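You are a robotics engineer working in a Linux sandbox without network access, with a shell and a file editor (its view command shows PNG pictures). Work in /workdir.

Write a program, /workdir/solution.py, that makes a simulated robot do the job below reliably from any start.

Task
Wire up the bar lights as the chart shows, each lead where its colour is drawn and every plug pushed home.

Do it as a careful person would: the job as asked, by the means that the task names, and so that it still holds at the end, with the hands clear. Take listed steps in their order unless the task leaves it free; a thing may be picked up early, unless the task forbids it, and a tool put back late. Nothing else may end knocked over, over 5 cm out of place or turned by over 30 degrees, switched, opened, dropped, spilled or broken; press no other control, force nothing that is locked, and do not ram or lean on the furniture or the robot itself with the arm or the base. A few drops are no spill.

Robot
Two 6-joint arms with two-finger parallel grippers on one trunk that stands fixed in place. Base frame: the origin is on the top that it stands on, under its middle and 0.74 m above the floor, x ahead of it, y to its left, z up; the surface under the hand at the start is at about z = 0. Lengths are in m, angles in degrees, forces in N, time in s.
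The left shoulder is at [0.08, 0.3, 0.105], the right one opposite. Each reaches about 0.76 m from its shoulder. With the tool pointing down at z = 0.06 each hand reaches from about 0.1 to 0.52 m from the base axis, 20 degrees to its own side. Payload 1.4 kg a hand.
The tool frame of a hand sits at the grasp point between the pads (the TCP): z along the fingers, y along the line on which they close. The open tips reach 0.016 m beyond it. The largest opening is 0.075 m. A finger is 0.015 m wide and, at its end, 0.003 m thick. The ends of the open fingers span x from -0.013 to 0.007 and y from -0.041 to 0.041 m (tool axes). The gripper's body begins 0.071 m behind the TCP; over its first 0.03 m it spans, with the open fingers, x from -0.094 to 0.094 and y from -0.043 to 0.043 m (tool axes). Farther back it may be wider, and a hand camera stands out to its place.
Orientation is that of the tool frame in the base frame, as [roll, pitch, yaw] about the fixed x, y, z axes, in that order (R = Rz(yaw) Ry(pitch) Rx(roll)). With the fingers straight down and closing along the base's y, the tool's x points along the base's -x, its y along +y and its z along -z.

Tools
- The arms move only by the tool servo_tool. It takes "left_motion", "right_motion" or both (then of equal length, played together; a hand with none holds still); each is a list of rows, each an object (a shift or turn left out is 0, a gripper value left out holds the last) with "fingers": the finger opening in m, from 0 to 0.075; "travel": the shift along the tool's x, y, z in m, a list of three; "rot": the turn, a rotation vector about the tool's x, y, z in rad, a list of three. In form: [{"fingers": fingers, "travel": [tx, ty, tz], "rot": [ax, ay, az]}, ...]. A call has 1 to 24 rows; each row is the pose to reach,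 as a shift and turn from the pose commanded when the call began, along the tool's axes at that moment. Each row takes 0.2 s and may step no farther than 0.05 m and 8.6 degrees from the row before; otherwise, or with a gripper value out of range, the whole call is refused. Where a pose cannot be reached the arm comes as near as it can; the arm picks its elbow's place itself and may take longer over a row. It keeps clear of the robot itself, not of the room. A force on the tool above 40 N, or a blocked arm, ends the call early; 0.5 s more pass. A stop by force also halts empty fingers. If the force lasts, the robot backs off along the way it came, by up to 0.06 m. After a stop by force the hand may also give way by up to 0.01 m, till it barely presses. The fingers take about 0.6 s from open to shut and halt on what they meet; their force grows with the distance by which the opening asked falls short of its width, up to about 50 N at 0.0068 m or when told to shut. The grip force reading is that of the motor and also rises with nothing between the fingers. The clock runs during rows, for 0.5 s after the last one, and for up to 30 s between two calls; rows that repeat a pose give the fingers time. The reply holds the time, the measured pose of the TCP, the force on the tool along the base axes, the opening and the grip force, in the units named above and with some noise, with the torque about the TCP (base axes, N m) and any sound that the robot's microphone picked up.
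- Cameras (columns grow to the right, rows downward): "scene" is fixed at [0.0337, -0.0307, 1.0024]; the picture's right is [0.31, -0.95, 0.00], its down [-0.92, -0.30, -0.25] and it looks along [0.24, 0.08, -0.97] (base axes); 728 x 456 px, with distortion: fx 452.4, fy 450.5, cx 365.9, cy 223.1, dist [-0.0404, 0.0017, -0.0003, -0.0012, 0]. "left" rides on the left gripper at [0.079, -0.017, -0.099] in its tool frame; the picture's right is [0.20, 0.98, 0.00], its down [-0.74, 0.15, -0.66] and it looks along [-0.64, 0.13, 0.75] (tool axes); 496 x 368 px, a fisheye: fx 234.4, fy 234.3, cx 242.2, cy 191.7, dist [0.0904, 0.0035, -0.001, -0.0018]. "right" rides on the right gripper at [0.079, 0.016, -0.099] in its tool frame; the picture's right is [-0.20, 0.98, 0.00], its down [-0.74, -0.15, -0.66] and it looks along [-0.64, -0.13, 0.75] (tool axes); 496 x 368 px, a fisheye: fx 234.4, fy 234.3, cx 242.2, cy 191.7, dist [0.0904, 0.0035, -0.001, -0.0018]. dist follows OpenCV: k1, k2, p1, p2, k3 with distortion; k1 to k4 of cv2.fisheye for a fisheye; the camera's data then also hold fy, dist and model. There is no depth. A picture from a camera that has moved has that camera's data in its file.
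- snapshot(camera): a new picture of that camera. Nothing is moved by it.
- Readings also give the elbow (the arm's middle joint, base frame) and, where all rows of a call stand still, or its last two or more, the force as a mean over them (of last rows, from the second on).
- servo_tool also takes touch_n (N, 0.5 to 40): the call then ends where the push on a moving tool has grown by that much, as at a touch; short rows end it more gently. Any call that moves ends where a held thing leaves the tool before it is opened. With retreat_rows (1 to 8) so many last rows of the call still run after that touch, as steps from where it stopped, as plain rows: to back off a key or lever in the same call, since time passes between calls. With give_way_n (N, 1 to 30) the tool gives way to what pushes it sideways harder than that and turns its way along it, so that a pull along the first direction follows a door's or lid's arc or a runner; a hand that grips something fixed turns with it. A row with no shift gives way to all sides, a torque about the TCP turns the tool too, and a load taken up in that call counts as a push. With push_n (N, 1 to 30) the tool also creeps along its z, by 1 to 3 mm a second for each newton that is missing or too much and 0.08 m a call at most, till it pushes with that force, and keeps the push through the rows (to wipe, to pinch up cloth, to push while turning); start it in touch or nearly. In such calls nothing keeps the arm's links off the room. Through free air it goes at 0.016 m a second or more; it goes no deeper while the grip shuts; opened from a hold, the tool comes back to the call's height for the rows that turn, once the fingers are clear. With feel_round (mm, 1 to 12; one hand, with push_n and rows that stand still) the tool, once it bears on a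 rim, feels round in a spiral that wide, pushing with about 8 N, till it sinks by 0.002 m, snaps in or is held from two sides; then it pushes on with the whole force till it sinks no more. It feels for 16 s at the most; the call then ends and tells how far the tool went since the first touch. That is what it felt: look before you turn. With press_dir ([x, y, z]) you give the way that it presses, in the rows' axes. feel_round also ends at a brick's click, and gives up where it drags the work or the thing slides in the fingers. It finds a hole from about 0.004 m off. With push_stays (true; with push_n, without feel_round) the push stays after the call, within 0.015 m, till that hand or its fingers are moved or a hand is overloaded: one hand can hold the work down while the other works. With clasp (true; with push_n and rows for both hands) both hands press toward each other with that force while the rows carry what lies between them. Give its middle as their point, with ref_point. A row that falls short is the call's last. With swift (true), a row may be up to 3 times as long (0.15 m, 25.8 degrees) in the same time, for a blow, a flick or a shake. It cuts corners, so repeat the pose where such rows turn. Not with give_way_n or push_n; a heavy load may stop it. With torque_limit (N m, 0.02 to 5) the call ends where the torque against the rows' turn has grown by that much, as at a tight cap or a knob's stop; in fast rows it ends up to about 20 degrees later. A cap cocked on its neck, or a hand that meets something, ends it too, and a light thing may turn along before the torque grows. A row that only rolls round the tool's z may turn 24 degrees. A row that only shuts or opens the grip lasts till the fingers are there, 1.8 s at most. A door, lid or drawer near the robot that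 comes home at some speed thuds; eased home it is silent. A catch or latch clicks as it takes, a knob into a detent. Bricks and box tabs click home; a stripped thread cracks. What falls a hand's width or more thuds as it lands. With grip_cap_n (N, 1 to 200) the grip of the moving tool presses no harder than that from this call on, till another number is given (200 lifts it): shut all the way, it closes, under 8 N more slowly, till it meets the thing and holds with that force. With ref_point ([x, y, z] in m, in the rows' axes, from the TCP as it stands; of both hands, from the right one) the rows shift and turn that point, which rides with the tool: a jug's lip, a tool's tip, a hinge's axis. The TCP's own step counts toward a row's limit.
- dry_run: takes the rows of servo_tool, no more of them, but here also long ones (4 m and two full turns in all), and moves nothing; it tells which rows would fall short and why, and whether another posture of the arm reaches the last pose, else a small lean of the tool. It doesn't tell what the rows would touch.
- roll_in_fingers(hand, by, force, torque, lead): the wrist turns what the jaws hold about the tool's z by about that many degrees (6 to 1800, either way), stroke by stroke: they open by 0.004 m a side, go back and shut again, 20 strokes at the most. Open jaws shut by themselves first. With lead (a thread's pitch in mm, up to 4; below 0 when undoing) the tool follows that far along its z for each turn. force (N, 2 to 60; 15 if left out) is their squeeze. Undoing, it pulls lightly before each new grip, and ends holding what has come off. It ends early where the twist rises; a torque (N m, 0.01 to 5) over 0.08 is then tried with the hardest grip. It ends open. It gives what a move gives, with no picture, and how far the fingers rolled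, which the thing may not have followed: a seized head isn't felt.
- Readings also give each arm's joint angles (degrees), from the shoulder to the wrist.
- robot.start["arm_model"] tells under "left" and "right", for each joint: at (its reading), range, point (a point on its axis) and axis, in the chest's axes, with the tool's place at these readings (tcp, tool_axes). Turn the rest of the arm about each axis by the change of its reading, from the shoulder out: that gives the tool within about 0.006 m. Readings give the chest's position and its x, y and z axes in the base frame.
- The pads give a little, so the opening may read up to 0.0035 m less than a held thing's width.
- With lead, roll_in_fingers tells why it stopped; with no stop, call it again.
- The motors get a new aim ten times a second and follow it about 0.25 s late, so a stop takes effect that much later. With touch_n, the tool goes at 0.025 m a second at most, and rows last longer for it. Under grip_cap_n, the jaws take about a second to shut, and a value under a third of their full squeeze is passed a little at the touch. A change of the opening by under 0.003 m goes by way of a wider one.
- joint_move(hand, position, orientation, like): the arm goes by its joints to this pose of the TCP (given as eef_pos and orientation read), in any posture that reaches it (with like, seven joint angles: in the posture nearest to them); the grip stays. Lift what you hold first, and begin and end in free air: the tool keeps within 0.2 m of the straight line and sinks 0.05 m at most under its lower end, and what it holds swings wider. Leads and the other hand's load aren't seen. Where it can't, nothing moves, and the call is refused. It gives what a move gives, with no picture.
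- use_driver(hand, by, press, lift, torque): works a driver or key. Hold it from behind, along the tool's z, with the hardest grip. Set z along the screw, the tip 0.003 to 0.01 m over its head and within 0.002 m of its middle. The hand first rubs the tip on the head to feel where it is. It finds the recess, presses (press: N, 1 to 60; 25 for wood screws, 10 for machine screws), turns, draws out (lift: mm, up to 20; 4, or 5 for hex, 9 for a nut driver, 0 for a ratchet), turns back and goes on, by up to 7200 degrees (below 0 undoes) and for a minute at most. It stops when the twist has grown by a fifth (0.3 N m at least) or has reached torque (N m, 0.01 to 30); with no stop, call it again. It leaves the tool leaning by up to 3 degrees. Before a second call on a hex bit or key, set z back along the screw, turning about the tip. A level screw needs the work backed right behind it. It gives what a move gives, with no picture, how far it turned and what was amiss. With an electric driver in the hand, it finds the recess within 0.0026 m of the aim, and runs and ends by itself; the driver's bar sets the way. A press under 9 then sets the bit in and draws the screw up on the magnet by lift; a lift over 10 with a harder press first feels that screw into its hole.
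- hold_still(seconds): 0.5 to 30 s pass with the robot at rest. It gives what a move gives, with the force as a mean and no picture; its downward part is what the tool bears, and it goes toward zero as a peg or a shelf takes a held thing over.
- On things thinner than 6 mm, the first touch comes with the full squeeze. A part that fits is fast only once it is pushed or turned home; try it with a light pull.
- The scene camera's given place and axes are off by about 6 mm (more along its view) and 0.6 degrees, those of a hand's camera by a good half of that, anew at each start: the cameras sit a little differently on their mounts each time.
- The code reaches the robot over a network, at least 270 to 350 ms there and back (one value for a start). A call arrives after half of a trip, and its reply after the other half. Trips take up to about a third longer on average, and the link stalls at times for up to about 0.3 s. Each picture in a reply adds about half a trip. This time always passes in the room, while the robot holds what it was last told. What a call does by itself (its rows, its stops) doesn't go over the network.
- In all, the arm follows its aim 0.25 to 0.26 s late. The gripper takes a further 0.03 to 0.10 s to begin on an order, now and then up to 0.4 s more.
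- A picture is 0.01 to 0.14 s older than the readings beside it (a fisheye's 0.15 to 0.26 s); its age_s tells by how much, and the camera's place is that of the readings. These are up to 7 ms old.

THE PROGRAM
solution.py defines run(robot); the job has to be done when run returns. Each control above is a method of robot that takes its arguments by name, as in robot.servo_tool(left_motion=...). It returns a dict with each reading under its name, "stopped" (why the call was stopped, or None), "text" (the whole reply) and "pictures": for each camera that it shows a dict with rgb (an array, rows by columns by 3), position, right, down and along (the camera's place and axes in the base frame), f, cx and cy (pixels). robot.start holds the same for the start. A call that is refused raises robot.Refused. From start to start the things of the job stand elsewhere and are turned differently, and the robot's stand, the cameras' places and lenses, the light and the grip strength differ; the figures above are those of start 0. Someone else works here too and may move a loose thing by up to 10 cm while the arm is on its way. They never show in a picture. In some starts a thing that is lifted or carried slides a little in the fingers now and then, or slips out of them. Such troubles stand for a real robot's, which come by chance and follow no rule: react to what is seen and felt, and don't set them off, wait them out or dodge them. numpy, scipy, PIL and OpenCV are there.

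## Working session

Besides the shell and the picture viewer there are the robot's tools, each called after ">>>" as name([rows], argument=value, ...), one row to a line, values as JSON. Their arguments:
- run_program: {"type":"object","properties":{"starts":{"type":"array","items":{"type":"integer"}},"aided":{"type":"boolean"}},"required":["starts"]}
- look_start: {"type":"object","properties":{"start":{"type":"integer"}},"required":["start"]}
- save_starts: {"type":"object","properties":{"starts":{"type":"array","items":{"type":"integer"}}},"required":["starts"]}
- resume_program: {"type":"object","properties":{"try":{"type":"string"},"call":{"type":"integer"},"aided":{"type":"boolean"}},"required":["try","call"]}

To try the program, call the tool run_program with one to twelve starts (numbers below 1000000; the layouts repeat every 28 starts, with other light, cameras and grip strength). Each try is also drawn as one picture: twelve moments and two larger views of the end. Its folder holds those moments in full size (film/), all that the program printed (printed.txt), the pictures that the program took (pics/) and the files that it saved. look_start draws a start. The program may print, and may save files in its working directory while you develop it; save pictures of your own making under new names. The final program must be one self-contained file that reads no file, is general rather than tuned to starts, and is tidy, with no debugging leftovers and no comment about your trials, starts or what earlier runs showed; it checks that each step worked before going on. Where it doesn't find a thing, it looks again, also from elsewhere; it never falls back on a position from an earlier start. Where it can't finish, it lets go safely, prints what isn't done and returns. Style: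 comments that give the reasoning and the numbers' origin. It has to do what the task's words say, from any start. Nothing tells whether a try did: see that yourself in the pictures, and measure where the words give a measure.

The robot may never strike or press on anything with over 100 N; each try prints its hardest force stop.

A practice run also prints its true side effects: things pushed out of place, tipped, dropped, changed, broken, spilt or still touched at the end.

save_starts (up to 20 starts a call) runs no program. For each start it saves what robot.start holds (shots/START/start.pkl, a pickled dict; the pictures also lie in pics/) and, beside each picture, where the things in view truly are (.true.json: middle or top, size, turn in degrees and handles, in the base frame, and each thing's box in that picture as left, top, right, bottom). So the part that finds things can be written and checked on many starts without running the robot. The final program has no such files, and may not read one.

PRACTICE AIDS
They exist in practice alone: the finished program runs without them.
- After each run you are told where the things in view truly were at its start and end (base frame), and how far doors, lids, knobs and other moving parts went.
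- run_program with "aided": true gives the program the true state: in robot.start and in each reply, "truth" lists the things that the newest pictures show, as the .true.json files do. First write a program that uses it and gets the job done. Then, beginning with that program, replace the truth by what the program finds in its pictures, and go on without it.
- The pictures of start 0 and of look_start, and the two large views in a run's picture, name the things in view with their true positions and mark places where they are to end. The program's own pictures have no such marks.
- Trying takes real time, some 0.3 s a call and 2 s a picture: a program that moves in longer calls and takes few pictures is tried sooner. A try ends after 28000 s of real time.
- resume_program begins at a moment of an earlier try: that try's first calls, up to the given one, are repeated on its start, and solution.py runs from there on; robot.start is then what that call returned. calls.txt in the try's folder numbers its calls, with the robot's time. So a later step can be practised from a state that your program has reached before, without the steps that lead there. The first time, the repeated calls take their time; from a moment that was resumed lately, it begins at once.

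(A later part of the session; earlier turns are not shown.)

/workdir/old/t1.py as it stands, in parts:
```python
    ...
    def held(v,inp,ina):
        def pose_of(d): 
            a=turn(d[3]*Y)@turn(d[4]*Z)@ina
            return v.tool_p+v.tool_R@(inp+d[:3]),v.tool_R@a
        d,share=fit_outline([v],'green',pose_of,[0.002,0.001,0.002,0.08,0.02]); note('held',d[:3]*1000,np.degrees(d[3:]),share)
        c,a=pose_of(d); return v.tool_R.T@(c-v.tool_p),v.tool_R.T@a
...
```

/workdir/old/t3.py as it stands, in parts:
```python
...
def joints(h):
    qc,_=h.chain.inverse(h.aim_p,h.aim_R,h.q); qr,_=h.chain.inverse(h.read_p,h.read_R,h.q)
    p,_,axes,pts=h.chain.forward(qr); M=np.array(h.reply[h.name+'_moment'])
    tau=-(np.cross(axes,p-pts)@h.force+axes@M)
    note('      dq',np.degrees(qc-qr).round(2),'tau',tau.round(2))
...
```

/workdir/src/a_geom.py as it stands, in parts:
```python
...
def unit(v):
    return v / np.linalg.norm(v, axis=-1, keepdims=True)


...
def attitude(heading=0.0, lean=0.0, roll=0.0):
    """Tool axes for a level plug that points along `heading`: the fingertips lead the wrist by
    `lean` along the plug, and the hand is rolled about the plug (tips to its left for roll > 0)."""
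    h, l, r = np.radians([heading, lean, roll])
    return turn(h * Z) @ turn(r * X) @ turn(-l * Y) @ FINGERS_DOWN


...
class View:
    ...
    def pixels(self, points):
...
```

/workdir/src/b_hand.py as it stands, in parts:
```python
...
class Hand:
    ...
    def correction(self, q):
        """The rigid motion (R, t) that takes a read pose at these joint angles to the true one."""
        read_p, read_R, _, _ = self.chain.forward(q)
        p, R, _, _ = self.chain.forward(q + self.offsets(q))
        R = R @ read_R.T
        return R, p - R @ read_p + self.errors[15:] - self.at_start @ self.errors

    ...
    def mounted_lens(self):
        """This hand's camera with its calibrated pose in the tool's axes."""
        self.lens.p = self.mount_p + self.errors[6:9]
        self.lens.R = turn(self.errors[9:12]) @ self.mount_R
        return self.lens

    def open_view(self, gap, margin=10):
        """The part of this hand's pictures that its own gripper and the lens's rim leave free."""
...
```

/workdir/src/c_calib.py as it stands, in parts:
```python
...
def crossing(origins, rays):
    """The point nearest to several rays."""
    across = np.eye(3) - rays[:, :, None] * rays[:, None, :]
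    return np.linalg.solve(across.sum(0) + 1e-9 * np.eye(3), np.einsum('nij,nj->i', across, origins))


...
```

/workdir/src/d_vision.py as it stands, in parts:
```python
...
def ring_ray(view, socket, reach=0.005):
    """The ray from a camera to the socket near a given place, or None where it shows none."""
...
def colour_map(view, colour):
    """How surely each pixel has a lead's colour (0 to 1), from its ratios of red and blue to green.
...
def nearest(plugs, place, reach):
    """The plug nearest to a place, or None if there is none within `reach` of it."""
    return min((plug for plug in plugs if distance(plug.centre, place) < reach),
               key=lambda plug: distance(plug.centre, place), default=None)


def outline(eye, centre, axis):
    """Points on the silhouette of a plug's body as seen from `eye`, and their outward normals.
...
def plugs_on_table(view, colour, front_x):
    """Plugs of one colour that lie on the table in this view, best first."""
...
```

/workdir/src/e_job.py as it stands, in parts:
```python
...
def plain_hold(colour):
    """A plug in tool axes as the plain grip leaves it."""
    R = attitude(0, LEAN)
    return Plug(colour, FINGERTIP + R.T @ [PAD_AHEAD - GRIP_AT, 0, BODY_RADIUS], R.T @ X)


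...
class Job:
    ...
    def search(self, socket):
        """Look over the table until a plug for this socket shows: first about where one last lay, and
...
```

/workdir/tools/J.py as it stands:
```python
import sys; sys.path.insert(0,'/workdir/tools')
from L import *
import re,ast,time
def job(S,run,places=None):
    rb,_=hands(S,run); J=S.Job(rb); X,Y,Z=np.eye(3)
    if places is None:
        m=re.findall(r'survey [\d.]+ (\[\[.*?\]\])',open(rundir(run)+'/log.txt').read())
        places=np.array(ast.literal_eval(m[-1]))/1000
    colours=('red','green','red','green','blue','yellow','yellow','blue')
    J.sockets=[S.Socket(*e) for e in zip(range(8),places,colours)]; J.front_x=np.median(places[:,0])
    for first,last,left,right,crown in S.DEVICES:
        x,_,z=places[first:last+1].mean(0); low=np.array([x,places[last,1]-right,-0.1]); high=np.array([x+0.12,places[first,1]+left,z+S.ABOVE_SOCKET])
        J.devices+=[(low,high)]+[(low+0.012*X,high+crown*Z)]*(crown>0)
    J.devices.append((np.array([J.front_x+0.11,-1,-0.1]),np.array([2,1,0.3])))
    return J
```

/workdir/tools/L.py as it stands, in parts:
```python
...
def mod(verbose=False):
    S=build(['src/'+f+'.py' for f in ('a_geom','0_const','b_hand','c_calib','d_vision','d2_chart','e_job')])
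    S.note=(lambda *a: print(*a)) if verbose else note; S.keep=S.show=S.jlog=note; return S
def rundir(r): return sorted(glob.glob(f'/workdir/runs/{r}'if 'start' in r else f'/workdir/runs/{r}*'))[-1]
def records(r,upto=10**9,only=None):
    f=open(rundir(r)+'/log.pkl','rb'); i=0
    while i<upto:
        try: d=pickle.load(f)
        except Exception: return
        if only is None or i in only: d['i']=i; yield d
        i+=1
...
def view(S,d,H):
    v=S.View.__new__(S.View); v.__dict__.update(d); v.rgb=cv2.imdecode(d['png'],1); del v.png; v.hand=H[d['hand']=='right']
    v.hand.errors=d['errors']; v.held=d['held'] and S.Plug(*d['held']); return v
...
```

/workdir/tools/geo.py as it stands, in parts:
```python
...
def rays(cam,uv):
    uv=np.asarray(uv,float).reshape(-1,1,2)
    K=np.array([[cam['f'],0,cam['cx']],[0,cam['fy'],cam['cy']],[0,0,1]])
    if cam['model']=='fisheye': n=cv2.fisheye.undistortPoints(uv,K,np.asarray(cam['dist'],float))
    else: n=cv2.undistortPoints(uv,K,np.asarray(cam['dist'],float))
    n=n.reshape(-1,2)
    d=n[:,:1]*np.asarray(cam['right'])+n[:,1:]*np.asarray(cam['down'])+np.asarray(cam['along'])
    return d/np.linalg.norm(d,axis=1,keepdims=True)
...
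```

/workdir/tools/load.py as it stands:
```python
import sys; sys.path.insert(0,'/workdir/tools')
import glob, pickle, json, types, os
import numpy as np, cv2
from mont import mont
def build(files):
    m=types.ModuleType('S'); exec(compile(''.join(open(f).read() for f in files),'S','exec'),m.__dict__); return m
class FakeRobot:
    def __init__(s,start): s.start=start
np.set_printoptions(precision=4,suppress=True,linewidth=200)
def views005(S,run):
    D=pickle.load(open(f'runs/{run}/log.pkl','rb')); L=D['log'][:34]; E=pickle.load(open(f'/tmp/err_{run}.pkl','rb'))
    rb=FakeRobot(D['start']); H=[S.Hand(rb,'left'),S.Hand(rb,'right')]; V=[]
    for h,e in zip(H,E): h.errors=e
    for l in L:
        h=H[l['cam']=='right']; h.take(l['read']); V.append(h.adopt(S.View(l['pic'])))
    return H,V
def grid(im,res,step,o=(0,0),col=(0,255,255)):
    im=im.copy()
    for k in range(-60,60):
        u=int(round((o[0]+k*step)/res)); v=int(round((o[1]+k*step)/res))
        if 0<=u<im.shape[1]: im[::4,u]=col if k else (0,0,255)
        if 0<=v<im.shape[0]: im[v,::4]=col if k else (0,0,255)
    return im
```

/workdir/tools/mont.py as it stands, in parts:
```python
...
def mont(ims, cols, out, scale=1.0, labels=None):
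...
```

```bash
cd /workdir; cat > tools/along.py <<'EOF'
import sys,re; sys.path.insert(0,'/workdir/tools')
from J import *
def nums(s): return [float(x) for x in re.findall(r'-?\d+\.?\d*(?:e-?\d+)?',s)]
np.set_printoptions(precision=1,suppress=True,linewidth=200)
S=mod(); A=[]
def jrecs(run):
    f=open(rundir(run)+'/joints.pkl','rb'); out={}
    while True:
        try: d=pickle.load(f)
        except Exception: return out
        out[d['call']]=d
for run in sys.argv[1:]:
    L=open(rundir(run)+'/log.txt').read().split('\n'); picks=[]; last=None; cur=None
    for i,l in enumerate(L):
        if '[view' in l:
            last=int(l.split()[1])
            if ' low ' in l: cur=dict(low=last)
        if l.startswith('  shut'): cur['shut']=int(re.search(r'c=(\d+)',l).group(1))
        if l.startswith('   hold'): cur['hold']=nums(l)
        if l.startswith('   held') and cur and 'held' not in cur: cur['held']=last; cur['heldv']=nums(l); picks.append(cur)
    J=job(S,run); P=np.array([s.place for s in J.sockets]); rel=np.array([.3115,.196,.0785,.026,-.026,-.0785,-.2055,-.331])
    y0=np.mean(P[:,1]-rel); T=np.c_[np.full(8,.4495),y0+rel,np.full(8,.0395)]
    D={d['i']:d for d in records(run)}; JR=jrecs(run)
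    for k in picks:
        d=D[k['held']]; v=view(S,d,J.hands); col,c,a=d['held']
        rs=[(t,S.ring_ray(v,t,0.007)) for t in T if np.linalg.norm(t-v.p)<0.3 and S.unit(t-v.p)[0]>0.5]; rs=[r for r in rs if r[1] is not None]
        if len(rs)<2: continue
        cam=S.crossing(np.array([r[0] for r in rs]),np.array([r[1] for r in rs]))
        est=d['tool_p']+d['tool_R']@c
        t=min([np.array(t[1]) for t in d['truth'] if t[0]==col+' plug'],key=lambda t:np.linalg.norm(t-est))
        true_tool=d['tool_R'].T@(t-(d['tool_p']-(v.p-cam)))
        j=JR[k['shut']]; h=v.hand; Rc,tc=h.correction(j['q']); p,R=Rc@j['read'][0]+tc,Rc@j['read'][1]
        true=p+R@true_tool; ahead=S.unit(np.cross(R[:,1],S.Z)); ahead*=np.sign(ahead@R[:,2])
        out=[];rays=[]
        for i in (k['low']-2,k['low']-1,k['low']):
            w=view(S,D[i],J.hands)
            pl=S.nearest(S.plugs_on_table(w,col,J.front_x),true,0.03)
            if pl is None or w.hand is not h: out+= [np.nan]; rays.append(None); continue
            out.append((pl.centre-true)@ahead*1000); rays.append((w.p,S.unit(pl.centre-w.p)))
        tri=[np.nan,np.nan]
        if rays[0] and rays[2]:
            x=S.crossing(np.array([rays[0][0],rays[2][0]]),np.array([rays[0][1],rays[2][1]])); tri=[(x-true)@ahead*1000,x[2]*1000-6.5]
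        tip=(p+R@S.FINGERTIP)[2]*1000
        el=[np.degrees(np.arcsin(-r[1][2])) if r else np.nan for r in rays]
        ct=out[2]-tip/np.tan(np.radians(el[2]))
        print(run[4:],k['low'],d['hand'][0],col[0],(true*1000)[:2].round(),'over/hov/low',np.array(out),'tri',np.array(tri),'tip %.1f'%tip,'contact %.1f'%ct,'elev',np.round(el), 'truehold',((true_tool-S.plain_hold('red').centre)@S.attitude(0,35).T*1000))
        A.append(out+tri+[tip,ct])
A=np.array(A); print(np.nanmean(A,0),np.nanstd(A,0))
EOF
python3 tools/along.py 015_start14 015_start11 015_start0 015_start9 015_start4 015_start1
```

```text
start14 25 r r [ 408. -108.] over/hov/low [-1.7 -1.7 -2.8] tri [-1.4 -0.7] tip 1.1 contact -5.2 elev [71. 36. 25.] truehold [ 2.9 -1.5 -1.7]
start14 30 r r [387. -48.] over/hov/low [2.8 1.9 1.8] tri [ 3.1 -0.6] tip -0.8 contact 3.5 elev [67. 37. 25.] truehold [-1.2 -2.2  1.4]
start14 35 l y [344.  -9.] over/hov/low [ 0.2  0.1 -0.3] tri [ 0.3 -0.2] tip -0.5 contact 0.8 elev [70. 38. 25.] truehold [0.5 0.2 0.7]
start14 46 l y [260. -95.] over/hov/low [0.3 1.4 2.8] tri [0.4 1.2] tip 0.4 contact 1.9 elev [70. 39. 26.] truehold [-2.6 -0.1  1.3]
start14 63 r b [ 291. -100.] over/hov/low [1.7 1.5 2.6] tri [1.5 0.5] tip -0.3 contact 3.2 elev [71. 37. 25.] truehold [-1.9 -0.9  1. ]
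start14 68 l g [241.  27.] over/hov/low [-4.7 -4.8 -4.8] tri [-4.6 -0.1] tip -0.0 contact -4.7 elev [72. 39. 26.] truehold [ 5.9 -1.   0.1]
start11 49 l y [308. 121.] over/hov/low [0.3 5.  4.6] tri [-0.4  2.6] tip 2.0 contact 0.6 elev [72. 40. 27.] truehold [-8.1  0.4  0.7]
start11 55 l y [335. 120.] over/hov/low [0.7 4.2 7.3] tri [-0.3  3.8] tip 1.4 contact 4.4 elev [75. 39. 27.] truehold [-6.4  1.9  1.1]
start11 60 l y [408. 140.] over/hov/low [2.5 4.3 6.8] tri [1.8 2.6] tip -0.2 contact 7.3 elev [73. 39. 27.] truehold [-4.4  1.3  0.3]
start11 65 r r [327.  54.] over/hov/low [3.3 4.3 5.6] tri [2.7 1.4] tip 1.5 contact 2.6 elev [68. 40. 27.] truehold [-4.6  0.4 -0.8]
start11 73 l r [337.   1.] over/hov/low [-3.6  0.1  nan] tri [nan nan] tip 2.1 contact nan elev [74. 39. nan] truehold [1.1 0.1 0.5]
start11 85 l r [263.  17.] over/hov/low [-3.8 -0.2  3.6] tri [-5.   4.3] tip 2.1 contact -0.6 elev [75. 39. 27.] truehold [-3.4 -0.4  1.2]
start11 111 r g [246.  96.] over/hov/low [ 0.4  6.3 10.1] tri [-1.6  5.9] tip 3.4 contact 3.2 elev [71. 38. 26.] truehold [-10.1   0.    0. ]
start11 118 l g [247. 104.] over/hov/low [-5.7  4.4  6. ] tri [-3.1  4.6] tip 2.5 contact 1.1 elev [59. 38. 27.] truehold [-4.9  1.6 -0.5]
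start11 129 l b [294. 184.] over/hov/low [0.3 3.  6.7] tri [-0.9  3.7] tip 2.2 contact 2.2 elev [72. 39. 26.] truehold [-5.8  1.5  1.1]
start11 136 r b [181. -56.] over/hov/low [ 7.3 11.  16.2] tri [-4.2 10.3] tip 4.7 contact 6.6 elev [39. 39. 26.] truehold [-14.1   0.4   0.7]
start11 143 r b [210. -49.] over/hov/low [ 1.5  6.7 11.5] tri [0.1 5.7] tip 3.3 contact 4.7 elev [74. 39. 26.] truehold [-10.4   0.8   0.3]
start11 150 r b [208. -45.] over/hov/low [ 1.8  7.4 13. ] tri [0.2 6.5] tip 3.4 contact 6.2 elev [74. 40. 27.] truehold [-11.4   0.6  -0.2]
start11 156 r b [210. -43.] over/hov/low [ 1.   6.5 12.1] tri [-0.5  6.2] tip 3.3 contact 5.3 elev [75. 39. 26.] truehold [-9.6  0.6  0.3]
start0 20 l y [412. 116.] over/hov/low [-3.  -2.1 -2.9] tri [-3.2  0.2] tip 1.6 contact -6.0 elev [73. 38. 27.] truehold [ 2.7  1.3 -1. ]
start0 25 l y [415.  47.] over/hov/low [0.5 1.9 3.7] tri [-0.5  2. ] tip -0.8 contact 5.3 elev [66. 38. 26.] truehold [-0.9  1.6  0.2]
start0 36 r r [329.  60.] over/hov/low [1.5 nan 2.2] tri [1.1 1.1] tip 1.0 contact 0.4 elev [69. nan 28.] truehold [-1.7  0.1 -0.2]
start0 48 l r [311. 104.] over/hov/low [0.2 4.1 7.5] tri [-0.8  4. ] tip 1.6 contact 4.2 elev [74. 38. 25.] truehold [-6.7 -0.5 -0.2]
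start0 55 l r [375.  46.] over/hov/low [-1.   1.   3.9] tri [-2.1  2.9] tip 0.4 contact 3.0 elev [69. 38. 26.] truehold [-2.9 -0.   1.1]
start0 61 l r [332. -24.] over/hov/low [-0.2  2.6  3.8] tri [-0.9  2.3] tip 0.8 contact 2.0 elev [70. 38. 26.] truehold [-3.7 -0.4  1. ]
start0 67 l r [329. -24.] over/hov/low [1.5 2.4 4.1] tri [1.  1.5] tip 1.1 contact 1.9 elev [70. 38. 26.] truehold [-4.  -0.5  0.9]
start0 73 l r [328. -22.] over/hov/low [0.4 2.1 4.4] tri [-0.4  2.3] tip 0.9 contact 2.6 elev [69. 38. 26.] truehold [-3.9 -0.4  0.6]
start0 79 l g [298. 123.] over/hov/low [-4.5 -0.1  2.7] tri [-5.9  4. ] tip 1.8 contact -1.1 elev [71. 38. 25.] truehold [0.4 0.2 0.9]
start0 85 l g [331. 138.] over/hov/low [-4.  -1.4  0.6] tri [-4.8  2.6] tip 1.0 contact -1.5 elev [73. 38. 26.] truehold [-0.8  0.2 -0.2]
start0 91 l g [330. 141.] over/hov/low [-2.   0.3  2. ] tri [-2.8  2.4] tip 1.0 contact -0.1 elev [73. 39. 26.] truehold [-1.   0.2 -0.1]
start0 97 l g [330. 138.] over/hov/low [-3.6 -1.6 -1.2] tri [-4.   1.4] tip 1.1 contact -3.4 elev [73. 38. 26.] truehold [1.5 0.1 0.2]
start0 103 l g [330. 139.] over/hov/low [-3.4 -0.8  0.5] tri [-4.1  2.3] tip 1.0 contact -1.6 elev [73. 38. 26.] truehold [-0.9  0.5  0.1]
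start0 109 l g [330. 139.] over/hov/low [-2.8  0.2  2. ] tri [-3.7  2.8] tip 1.1 contact -0.4 elev [73. 38. 26.] truehold [-1.4 -0.   0.4]
start0 115 l r [329. -21.] over/hov/low [-0.7  2.3  3.3] tri [-1.6  2.4] tip 1.1 contact 1.1 elev [69. 38. 26.] truehold [-1.8 -0.6  0.4]
start0 121 l r [328. -22.] over/hov/low [-0.7  1.2  3.1] tri [-1.4  2.2] tip 1.1 contact 0.8 elev [69. 38. 26.] truehold [-3.  -0.2  0.5]
start0 127 l r [329. -22.] over/hov/low [-1.   0.8  2.5] tri [-1.7  2.1] tip 0.9 contact 0.7 elev [69. 38. 26.] truehold [-2.3 -0.2  0.4]
start0 143 r b [186. -81.] over/hov/low [2.9 5.6 8.9] tri [2.2 3.5] tip 2.3 contact 4.4 elev [77. 41. 27.] truehold [-7.5 -0.2  0.6]
start0 149 l g [328. 140.] over/hov/low [-3.  -0.4  1.5] tri [-3.8  2.6] tip 1.0 contact -0.6 elev [72. 38. 25.] truehold [-1.2  0.6 -0.3]
start0 155 l g [328. 138.] over/hov/low [-3.3 -2.5  0.7] tri [-4.1  2.3] tip 1.1 contact -1.5 elev [73. 38. 26.] truehold [-0.4 -0.1 -0. ]
start0 161 l g [330. 136.] over/hov/low [-3.5 -1.   0.7] tri [-4.3  2.4] tip 1.0 contact -1.4 elev [73. 38. 26.] truehold [-1.4  0.5 -0.2]
start0 167 l r [328. -23.] over/hov/low [-0.7  2.5  4.8] tri [-1.9  3.2] tip 0.8 contact 3.2 elev [70. 38. 25.] truehold [-1.7 -0.7  0.4]
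start9 26 r r [327. -56.] over/hov/low [1.5 3.9 5.9] tri [0.7 2.6] tip 1.5 contact 3.0 elev [73. 39. 26.] truehold [-5.3 -0.6  0.7]
start9 36 l r [269.  77.] over/hov/low [2.3 4.6 7.5] tri [1.5 3.1] tip 2.9 contact 1.6 elev [74. 39. 27.] truehold [-6.6 -0.9 -0.8]
start9 42 l r [250.  95.] over/hov/low [0.6 4.4 7.7] tri [-0.6  4.1] tip 3.3 contact 1.0 elev [74. 39. 26.] truehold [-5.8 -0.5  0.4]
start9 47 l y [373. 181.] over/hov/low [0.7 2.2 4.7] tri [0.1 2.3] tip 1.2 contact 2.2 elev [73. 40. 27.] truehold [-3.9  1.2 -0.8]
start9 59 l y [366. 141.] over/hov/low [1.9 3.9 5.2] tri [1.2 2. ] tip 1.2 contact 2.8 elev [74. 39. 26.] truehold [-4.5  1.6  0.7]
start9 79 l g [216. -13.] over/hov/low [-3.5 -0.3  7.4] tri [-5.2  5.9] tip 6.4 contact -6.3 elev [74. 38. 25.] truehold [-3.5 -0.1 -2.6]
start9 89 l g [333. 230.] over/hov/low [-1.3  0.2 -3.2] tri [-1.1 -1.1] tip 1.7 contact -6.6 elev [74. 39. 27.] truehold [-3.   0.8  0. ]
start4 20 l y [411.  90.] over/hov/low [1.6 1.6 0.6] tri [ 1.8 -0.6] tip 1.7 contact -3.0 elev [71. 36. 25.] truehold [-1.2  0.7 -2.1]
start4 30 l y [335. 120.] over/hov/low [1.4 3.8 6. ] tri [0.6 2.5] tip 0.9 contact 4.0 elev [71. 37. 25.] truehold [-4.5  1.3  0.8]
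start1 25 r r [ 325. -139.] over/hov/low [-1.5  nan -0.6] tri [-1.7  0.5] tip 1.6 contact -4.0 elev [73. nan 25.] truehold [-0.4 -1.9  1.3]
start1 30 r r [ 428. -186.] over/hov/low [-1.3  0.8  1.5] tri [-1.8  1.7] tip -0.8 contact 3.1 elev [70. 39. 26.] truehold [-0.9 -3.1  1.1]
start1 35 l y [274. -36.] over/hov/low [ 2.8  5.1 12.3] tri [0.1 5.8] tip 2.5 contact 7.0 elev [65. 39. 26.] truehold [-9.8 -0.1  0.4]
[-0.4  2.1  4.2 -1.2  2.7  1.5  1.2] [2.5 2.9 4.3 2.2 2.1 1.3 3.4]
```

```bash
cd /workdir; awk '/socket 2 from the left \(green\) try 0/,0' runs/015_start9/log.txt | cut -c1-230 | head -120
```

```text
== socket 2 from the left (green) try 0 plug [ 0.271 -0.081  0.006] -138.804 
  grip left [-0.036, 20.0, 0.0, 0.0, 0.03] 1.79
      ** resync left
  [view 62 l look c=237] [ 244.2 -106.8  110.8]
   loose r(441,127,174|0.12) y(330,292,64|0.18) y(306,333,112|0.22) y(309,321,-92|0.15) y(483,-111,175|0.22) g(261,-66,176|0.67) g(255,-45,145|0.52) b(170,30,133|0.62) b(165,15,132|0.61)
  grip left [-0.036, 20.0, 0.0, 180.0, 0.03] 2.38
  [view 63 l look c=239] [290.6 -68.8  75.3]
   loose r(441,127,174|0.12) y(330,292,64|0.18) y(306,333,112|0.22) y(309,321,-92|0.15) y(483,-111,175|0.22) g(261,-66,176|0.67) b(170,30,133|0.62) b(165,15,132|0.61) g(260,-40,146|0.74)
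  grip left [-0.036, 20.0, 0.0, 180.0, 0.021] 2.46
  low     t=432.3 c=240 p=[297.9 -67.5  37.1] lag=[ 1.   0.4 -3.9] F=[ 0.7 -0.8  1.6] gap=0.0209
  [view 64 l low c=241] [298.  -67.4  37.1]
   low fit [ 1.044 -0.557] 0.862 0.467 0.82047457 1.0 [268.9 -62.1   6.5]
  down    t=434.7 c=242 p=[299.4 -67.8  19. ] lag=[ -1.1   4.8 -12.1] F=[-1.4  0.1  4.8] gap=0.0209
   tip [299.1 -67.9   1.8] off [-0.5 -0.7  1.8]
  shut    t=435.9 c=243 p=[299.4 -67.   19.2] lag=[ -1.1   4.  -12.3] F=[-2.2  1.7  4.2] gap=0.0035
   hold [-42.6   0.   -8.6] -160.027 table 1.978
   crossed [np.True_, np.True_] 1
  lifted  t=438.4 c=244 p=[336.9 -72.6  75.2] lag=[ 1.9 -0.7  7. ] F=[ 0.  -0.6 -1. ] gap=0.0032
  spot [ 0.249 -0.1    0.006] 90.0 122.316 0.35
  [view 65 l look c=246] [ 251.6 -130.6   75.4]
   loose r(441,127,174|0.12) y(330,292,64|0.18) y(306,333,112|0.22) y(309,321,-92|0.15) y(483,-111,175|0.22) b(170,30,133|0.52) b(165,15,132|0.51) g(260,-40,146|0.64) g(269,-102,91|0.64)
  spot [0.229 0.08  0.006] 135.0 149.316 0.46
  laid    t=447.2 c=248 p=[252.5  55.6  20.1] lag=[-0.3  1.4 -3.9] F=[-0.8 -0.5  6.3] gap=0.0024
  [view 66 l look c=251] [251.5  57.9  74.4]
   loose r(441,127,174|0.12) y(330,292,64|0.18) y(306,333,112|0.22) y(309,321,-92|0.15) y(483,-111,175|0.22) g(260,-40,146|0.54) g(226,93,123|0.79) g(222,71,147|0.73) b(169,9,131|0.62)
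  grip right [-0.036, 20.0, 0.0, 0.0, 0.03] 1.89
  [view 67 r look c=254] [203.9  80.2 113.2]
   loose r(441,127,174|0.12) y(330,292,64|0.18) y(306,333,112|0.22) y(309,321,-92|0.15) y(483,-111,175|0.22) g(260,-40,146|0.54) g(226,93,123|0.79) g(222,71,147|0.73) b(169,9,131|0.62) b(173,29,125|0.62)
  grip right [-0.036, 20.0, 0.0, 0.0, 0.03] 1.79
  [view 68 r look c=256] [254.4  47.2  75.1]
   loose r(441,127,174|0.12) y(330,292,64|0.18) y(306,333,112|0.22) y(309,321,-92|0.15) y(483,-111,175|0.22) g(260,-40,146|0.54) g(222,71,147|0.73) b(169,9,131|0.62) g(218,100,123|0.71) g(214,77,147|0.68) b(168,31,125|0.63)
  grip right [-0.036, 20.0, 0.0, 0.0, 0.03] 1.79
  low     t=465.5 c=257 p=[249.4  51.9  35.7] lag=[-0.9  3.3 -2.5] F=[1.5 1.1 1. ] gap=0.0296
  [view 69 r low c=258] [249.5  50.8  35.3]
   low fit [-2.6  1.7] -0.6 0.8 0.89914584 1.0 [211.9  79.2   6.5]
  down    t=467.7 c=259 p=[247.3  55.5  20.3] lag=[ -3.5   1.8 -10.8] F=[-1.4 -1.7  4.9] gap=0.0297
   tip [247.7  55.3   3.2] off [ 1.7 -1.   3.2]
      ** call 260 468.8 ['stopped: stopped in row 1 (right hand): the force on the tool passed its limit at 40 N (the readings are from after the stop); the commanded pose is now the measured one']
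  shut    t=468.8 c=260 p=[246.5  54.5  23.7] lag=[0. 0. 0.] F=[ 0.8 -0.7  1.6] gap=0.0031
   hold [26.2  0.   6.3] 20.018 table 3.0
   crossed [np.True_, np.False_] 0
  lifted  t=470.6 c=261 p=[244.9  53.8  75.7] lag=[1.6 0.5 8. ] F=[-1.1 -2.  -2.4] gap=0.0019
  spot [0.329 0.14  0.006] 0.0 58.457 0.38
      ** resync right
  [view 70 r look c=264] [292.2 139.4  81.8]
   loose r(441,127,174|0.12) y(330,292,64|0.18) y(306,333,112|0.22) y(309,321,-92|0.15) y(483,-111,175|0.22) b(169,9,131|0.52) g(218,100,123|0.61) b(168,31,125|0.53) g(223,-15,-108|0.71)
  spot [0.329 0.14  0.006] 0.0 58.457 0.38
  laid    t=481.7 c=266 p=[291.3 139.7  19.6] lag=[ 0.   0.3 -0.1] F=[1.  4.7 2.4] gap=0.0022
  [view 71 r look c=269] [292.4 140.   83. ]
   loose r(441,127,174|0.12) y(330,292,64|0.18) y(306,333,112|0.22) y(309,321,-92|0.15) y(483,-111,175|0.22) b(169,9,131|0.42) g(218,100,123|0.51) b(168,31,125|0.43) g(336,148,22|0.73) g(223,-15,-108|0.68)
  grip right [-0.005, 35.0, 0.0, 0.0, 0.03] 0.07
  [view 72 r look c=271] [364.  194.6 113.9]
   loose r(441,127,174|0.12) y(330,292,64|0.18) y(306,333,112|0.22) y(309,321,-92|0.15) y(483,-111,175|0.22) b(169,9,131|0.42) g(218,100,123|0.51) b(168,31,125|0.43) g(336,148,22|0.73) g(223,-15,-108|0.68)
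!! SETBACK the plug isn't where it was
  [view 73 r look c=273] [364.1 194.6 113.9]
   loose r(441,127,174|0.12) y(330,292,64|0.18) y(306,333,112|0.22) y(309,321,-92|0.15) y(483,-111,175|0.22) b(169,9,131|0.42) g(218,100,123|0.51) b(168,31,125|0.43) g(223,-15,-108|0.68)
== socket 4 from the left (green) try 0 plug [0.218 0.1   0.006] 123.498 
  grip right [-0.005, 35.0, 0.0, 0.0, 0.021] 0.2
  [view 74 r look c=275] [200.1 131.8 112. ]
   loose r(441,127,174|0.12) y(330,292,64|0.18) y(306,333,112|0.22) y(309,321,-92|0.15) y(483,-111,175|0.22) b(169,9,131|0.42) b(168,31,125|0.43) g(223,-15,-108|0.68) g(335,150,21|0.71)
  grip right [-0.005, 35.0, 0.0, 0.0, 0.03] 0.07
  [view 75 r look c=277] [363.5 197.4 116.3]
   loose r(441,127,174|0.12) y(330,292,64|0.18) y(306,333,112|0.22) y(309,321,-92|0.15) y(483,-111,175|0.22) b(169,9,131|0.42) b(168,31,125|0.43) g(223,-15,-108|0.68) g(335,150,21|0.71)
!! SETBACK the plug isn't where it was
  [view 76 r look c=279] [363.5 197.5 116.4]
   loose r(441,127,174|0.12) y(330,292,64|0.18) y(306,333,112|0.22) y(309,321,-92|0.15) y(483,-111,175|0.22) b(169,9,131|0.42) b(168,31,125|0.43) g(223,-15,-108|0.68)
== socket 2 from the left (green) try 3 plug [ 0.223 -0.015  0.006] -108.125 
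  grip left [-0.005, 35.0, 0.0, 0.0, 0.03] 3.11
  [view 77 l look c=282] [220.9 -37.5 113.4]
   loose r(441,127,174|0.12) y(330,292,64|0.18) y(306,333,112|0.22) y(309,321,-92|0.15) y(483,-111,175|0.22) g(223,-12,-107|0.73) b(176,27,120|0.63) b(167,13,129|0.63)
  grip left [-0.005, 35.0, 0.0, 0.0, 0.03] 3.01
  [view 78 l look c=284] [231.7   1.5  73. ]
   loose r(441,127,174|0.12) y(330,292,64|0.18) y(306,333,112|0.22) y(309,321,-92|0.15) y(483,-111,175|0.22) b(167,13,129|0.63) g(222,-14,-108|0.78) b(173,23,120|0.67)
  grip left [-0.005, 35.0, 0.0, 0.0, 0.03] 3.01
  low     t=513.7 c=285 p=[229.7  -1.1  33.8] lag=[-3.7  0.2 -1.3] F=[0.5 1.3 1.8] gap=0.0302
  [view 79 l low c=286] [231.   -1.4  33.3]
   low fit [-2.6 -6.4] 0.026 0.833 0.9365003 1.0 [219.3 -20.8   6.5]
  down    t=516.1 c=287 p=[225.9  -4.1  23.6] lag=[ -8.4   2.8 -14.1] F=[-0.9  7.6  9.2] gap=0.0302
   tip [224.8  -8.    7. ] off [2.4 3.3 7. ]
  shut    t=517.4 c=288 p=[219.8  -3.1  23.1] lag=[ -2.3   1.7 -13.6] F=[-0.4  3.9 10.7] gap=0.0116
   hold [-2.3  0.  -3.7] 34.755 table 3.0
   crossed [np.True_, np.True_] 1
  lifted  t=519.9 c=289 p=[232.7  35.5  81.9] lag=[-0.9 -0.4  4.2] F=[ 0.5 -0.1 -1. ] gap=0.0115
  [view 80 l look c=291] [387.  263.2  83.8]
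   loose r(441,127,174|0.12) y(330,292,64|0.18) y(306,333,112|0.22) y(309,321,-92|0.15) y(483,-111,175|0.22) b(167,13,129|0.53) b(173,23,120|0.57) g(367,211,1|0.65)
   rim 0.9 0.8704618
   rim 1.6 0.69656193
   ring [ 0.     1.042 -0.02 ]
   held True [-1.6  0.  -3.4] 34.113
    near 0.016 [16.1 -1.3  0.5]
    near 0.011 [13.  -1.8  4.1]
    near 0.006 [ 5.3 -0.6 -1.2]
    near 0.004 [ 3.4  0.5 -0.1]
    touch [-7.  -0.4  1. ] [-3.6  1.  -1.4]
    6N [-15.4  -0.9   1.1] [-10.9   0.7  -1.2] False
      ** call 298 536.2 ['heard: snap']
    push 17 [-4.6 -0.6  2.1] [ 1.2 -0.3 -1.5] True [-0.164 -0.206  0.282]
  [view 81 l look c=302] [423.7 226.2 106.5]
   loose r(441,127,174|0.12) y(330,292,64|0.18) y(306,333,112|0.22) y(309,321,-92|0.15) y(483,-111,175|0.22) b(167,13,129|0.43) b(173,23,120|0.47) g(367,211,1|0.55)
   standing out green 0.95 -0.313 [-0.687  0.772 -0.007] 0.867
** IN socket 2 from the left (green)
== socket 4 from the left (green) try 1 plug [0.367 0.211 0.006] 1.069 
  grip left [-0.036, 20.0, 0.0, -18.0, 0.021] 2.7
  [view 82 l look c=304] [393.5 206.2 114.2]
   loose r(441,127,174|0.12) y(330,292,64|0.18) y(306,333,112|0.22) y(309,321,-92|0.15) y(483,-111,175|0.22) b(167,13,129|0.43) b(173,23,120|0.47) g(370,210,4|0.68)
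  grip left [-0.036, 20.0, 0.0, 0.0, 0.03] 1.95
  [view 83 l look c=306] [331.8 206.8  76.6]
   loose r(441,127,174|0.12) y(330,292,64|0.18) y(306,333,112|0.22) y(309,321,-92|0.15) y(483,-111,175|0.22) b(167,13,129|0.43) b(173,23,120|0.47) g(370,210,4|0.68)
  grip left [-0.036, 20.0, 0.0, 0.0, 0.03] 1.75
  low     t=548.9 c=307 p=[331.2 213.6  33.9] lag=[-1.6 -0.9 -0.8] F=[ 0.3 -0.4  1.6] gap=0.0294
  [view 84 l low c=308] [331.3 213.4  33.9]
   low fit [0.226 0.539] 2.232 0.7 0.6535809 1.0 [370.4 211.3   6.5]
  down    t=551.1 c=309 p=[329.  212.   18.7] lag=[-5.4  0.3 -6. ] F=[-2.4  0.6  3.6] gap=0.0294
   tip [328.6 212.1   1.6] off [-0.7  0.3  1.6]
  shut    t=552.4 c=310 p=[329.8 210.8  18.6] lag=[-6.2  1.5 -5.9] F=[-0.5 -0.2  5.2] gap=0.0019
   hold [25.7  0.   9.7] 20.094 table 1.473
   crossed [np.True_, np.True_] 1
  lifted  t=554.8 c=311 p=[290.6 212.3  78. ] lag=[-0.8 -1.1  3.7] F=[-0.4 -0.4 -1.7] gap=0.0019
  spot [0.329 0.2   0.006] 0.0 -0.223 0.14
  [view 85 l look c=313] [289.8 201.   74.5]
```

```bash
cd /workdir; python3 tools/L.py 015_start9 f 62-77
```

```text
(no output)
```

View /workdir/v/a.png

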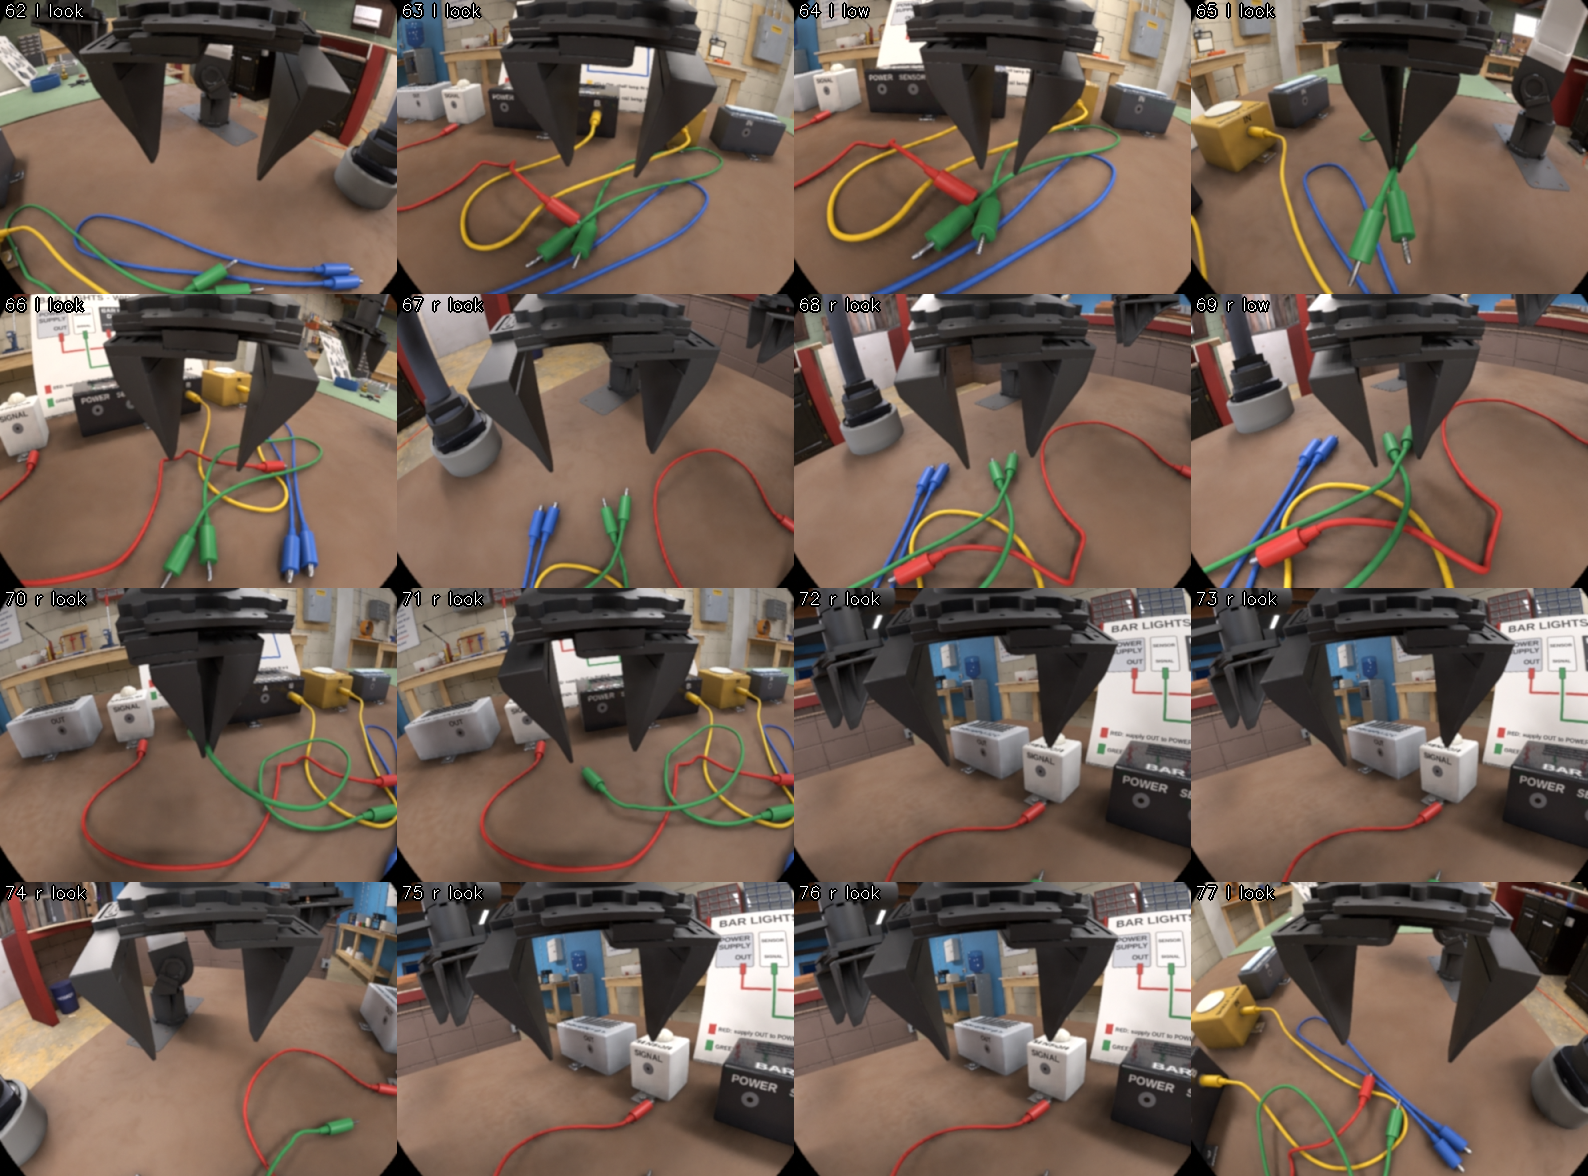

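```bash
cd /workdir; cat > tools/snag.py <<'EOF'
import sys,re; sys.path.insert(0,'/workdir/tools')
from J import *
from scipy import ndimage
S=mod(); out=[]
for run in sys.argv[1:]:
    J=job(S,run)
    for d in records(run):
        if not d['held']: continue
        v=view(S,d,J.hands); lens=v.hand.mounted_lens()
        tip=lens.pixels(S.FINGERTIP-0.008*S.Z); rows,cols=np.indices(v.rgb.shape[:2]); near=np.hypot(cols-tip[0],rows-tip[1])<34
        front=~v.hand.open_view(v.gap,0)
        body=np.zeros(near.shape,np.uint8); pts=S.outline(lens.p,v.held.centre,v.held.axis)[0]
        cv2.fillConvexPoly(body,cv2.convexHull(lens.pixels(pts).round().astype(np.int32)),1)
        front=ndimage.binary_erosion(front|(body>0),iterations=3)
        best=(0,0,0,'')
        for c in S.COLOURS:
            if c==v.held.colour: continue
            m=S.colour_map(v,c)>0.5; half=ndimage.distance_transform_edt(m)
            blob=ndimage.binary_dilation(half>6.5,iterations=14)
            a=int((m&front&near).sum()); b=int(((half>=2.8)&~blob&near).sum()); e=int((m&front&near&(half>=2)).sum())
            if a+b>best[0]+best[1]: best=(a,b,e,c)
        im=v.rgb.copy(); im[(front&near)^ndimage.binary_erosion(front&near)]=255
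        x,y=tip.astype(int); out.append((best,run[9:],d['i'],cv2.resize(im[y-60:y+50,x-60:x+60][::-1,::-1],None,fx=1.6,fy=1.6)))
out.sort(key=lambda o:-o[0][0]-o[0][1]); print(len(out),[o[0][:3] for o in out[:50]])
mont([o[3] for o in out[:32]],8,'/workdir/v/a.png',1,[f"{o[1]}:{o[2]} {o[0][0]},{o[0][1]},{o[0][2]} {o[0][3][:1]}" for o in out[:32]])
EOF
python3 tools/snag.py 015_start14 015_start11 015_start0 015_start9 015_start4 015_start1
```

```text
115 [(271, 247, 179), (287, 175, 207), (230, 191, 144), (179, 221, 126), (207, 179, 134), (124, 116, 67), (42, 130, 15), (46, 79, 25), (25, 99, 14), (15, 101, 4), (38, 54, 16), (28, 63, 15), (40, 51, 20), (29, 58, 9), (36, 49, 16), (67, 15, 34), (40, 41, 21), (35, 45, 15), (34, 44, 14), (0, 71, 0), (56, 0, 22), (48, 4, 12), (0, 51, 0), (48, 0, 15), (45, 2, 18), (14, 30, 2), (0, 43, 0), (37, 0, 9), (34, 3, 10), (26, 10, 0), (33, 0, 4), (26, 0, 13), (10, 15, 2), (12, 13, 1), (25, 0, 4), (23, 0, 2), (23, 0, 5), (18, 0, 3), (17, 0, 0), (9, 6, 0), (0, 10, 0), (5, 1, 0), (5, 0, 0), (2, 0, 0), (0, 0, 0), (0, 0, 0), (0, 0, 0), (0, 0, 0), (0, 0, 0), (0, 0, 0)]
```

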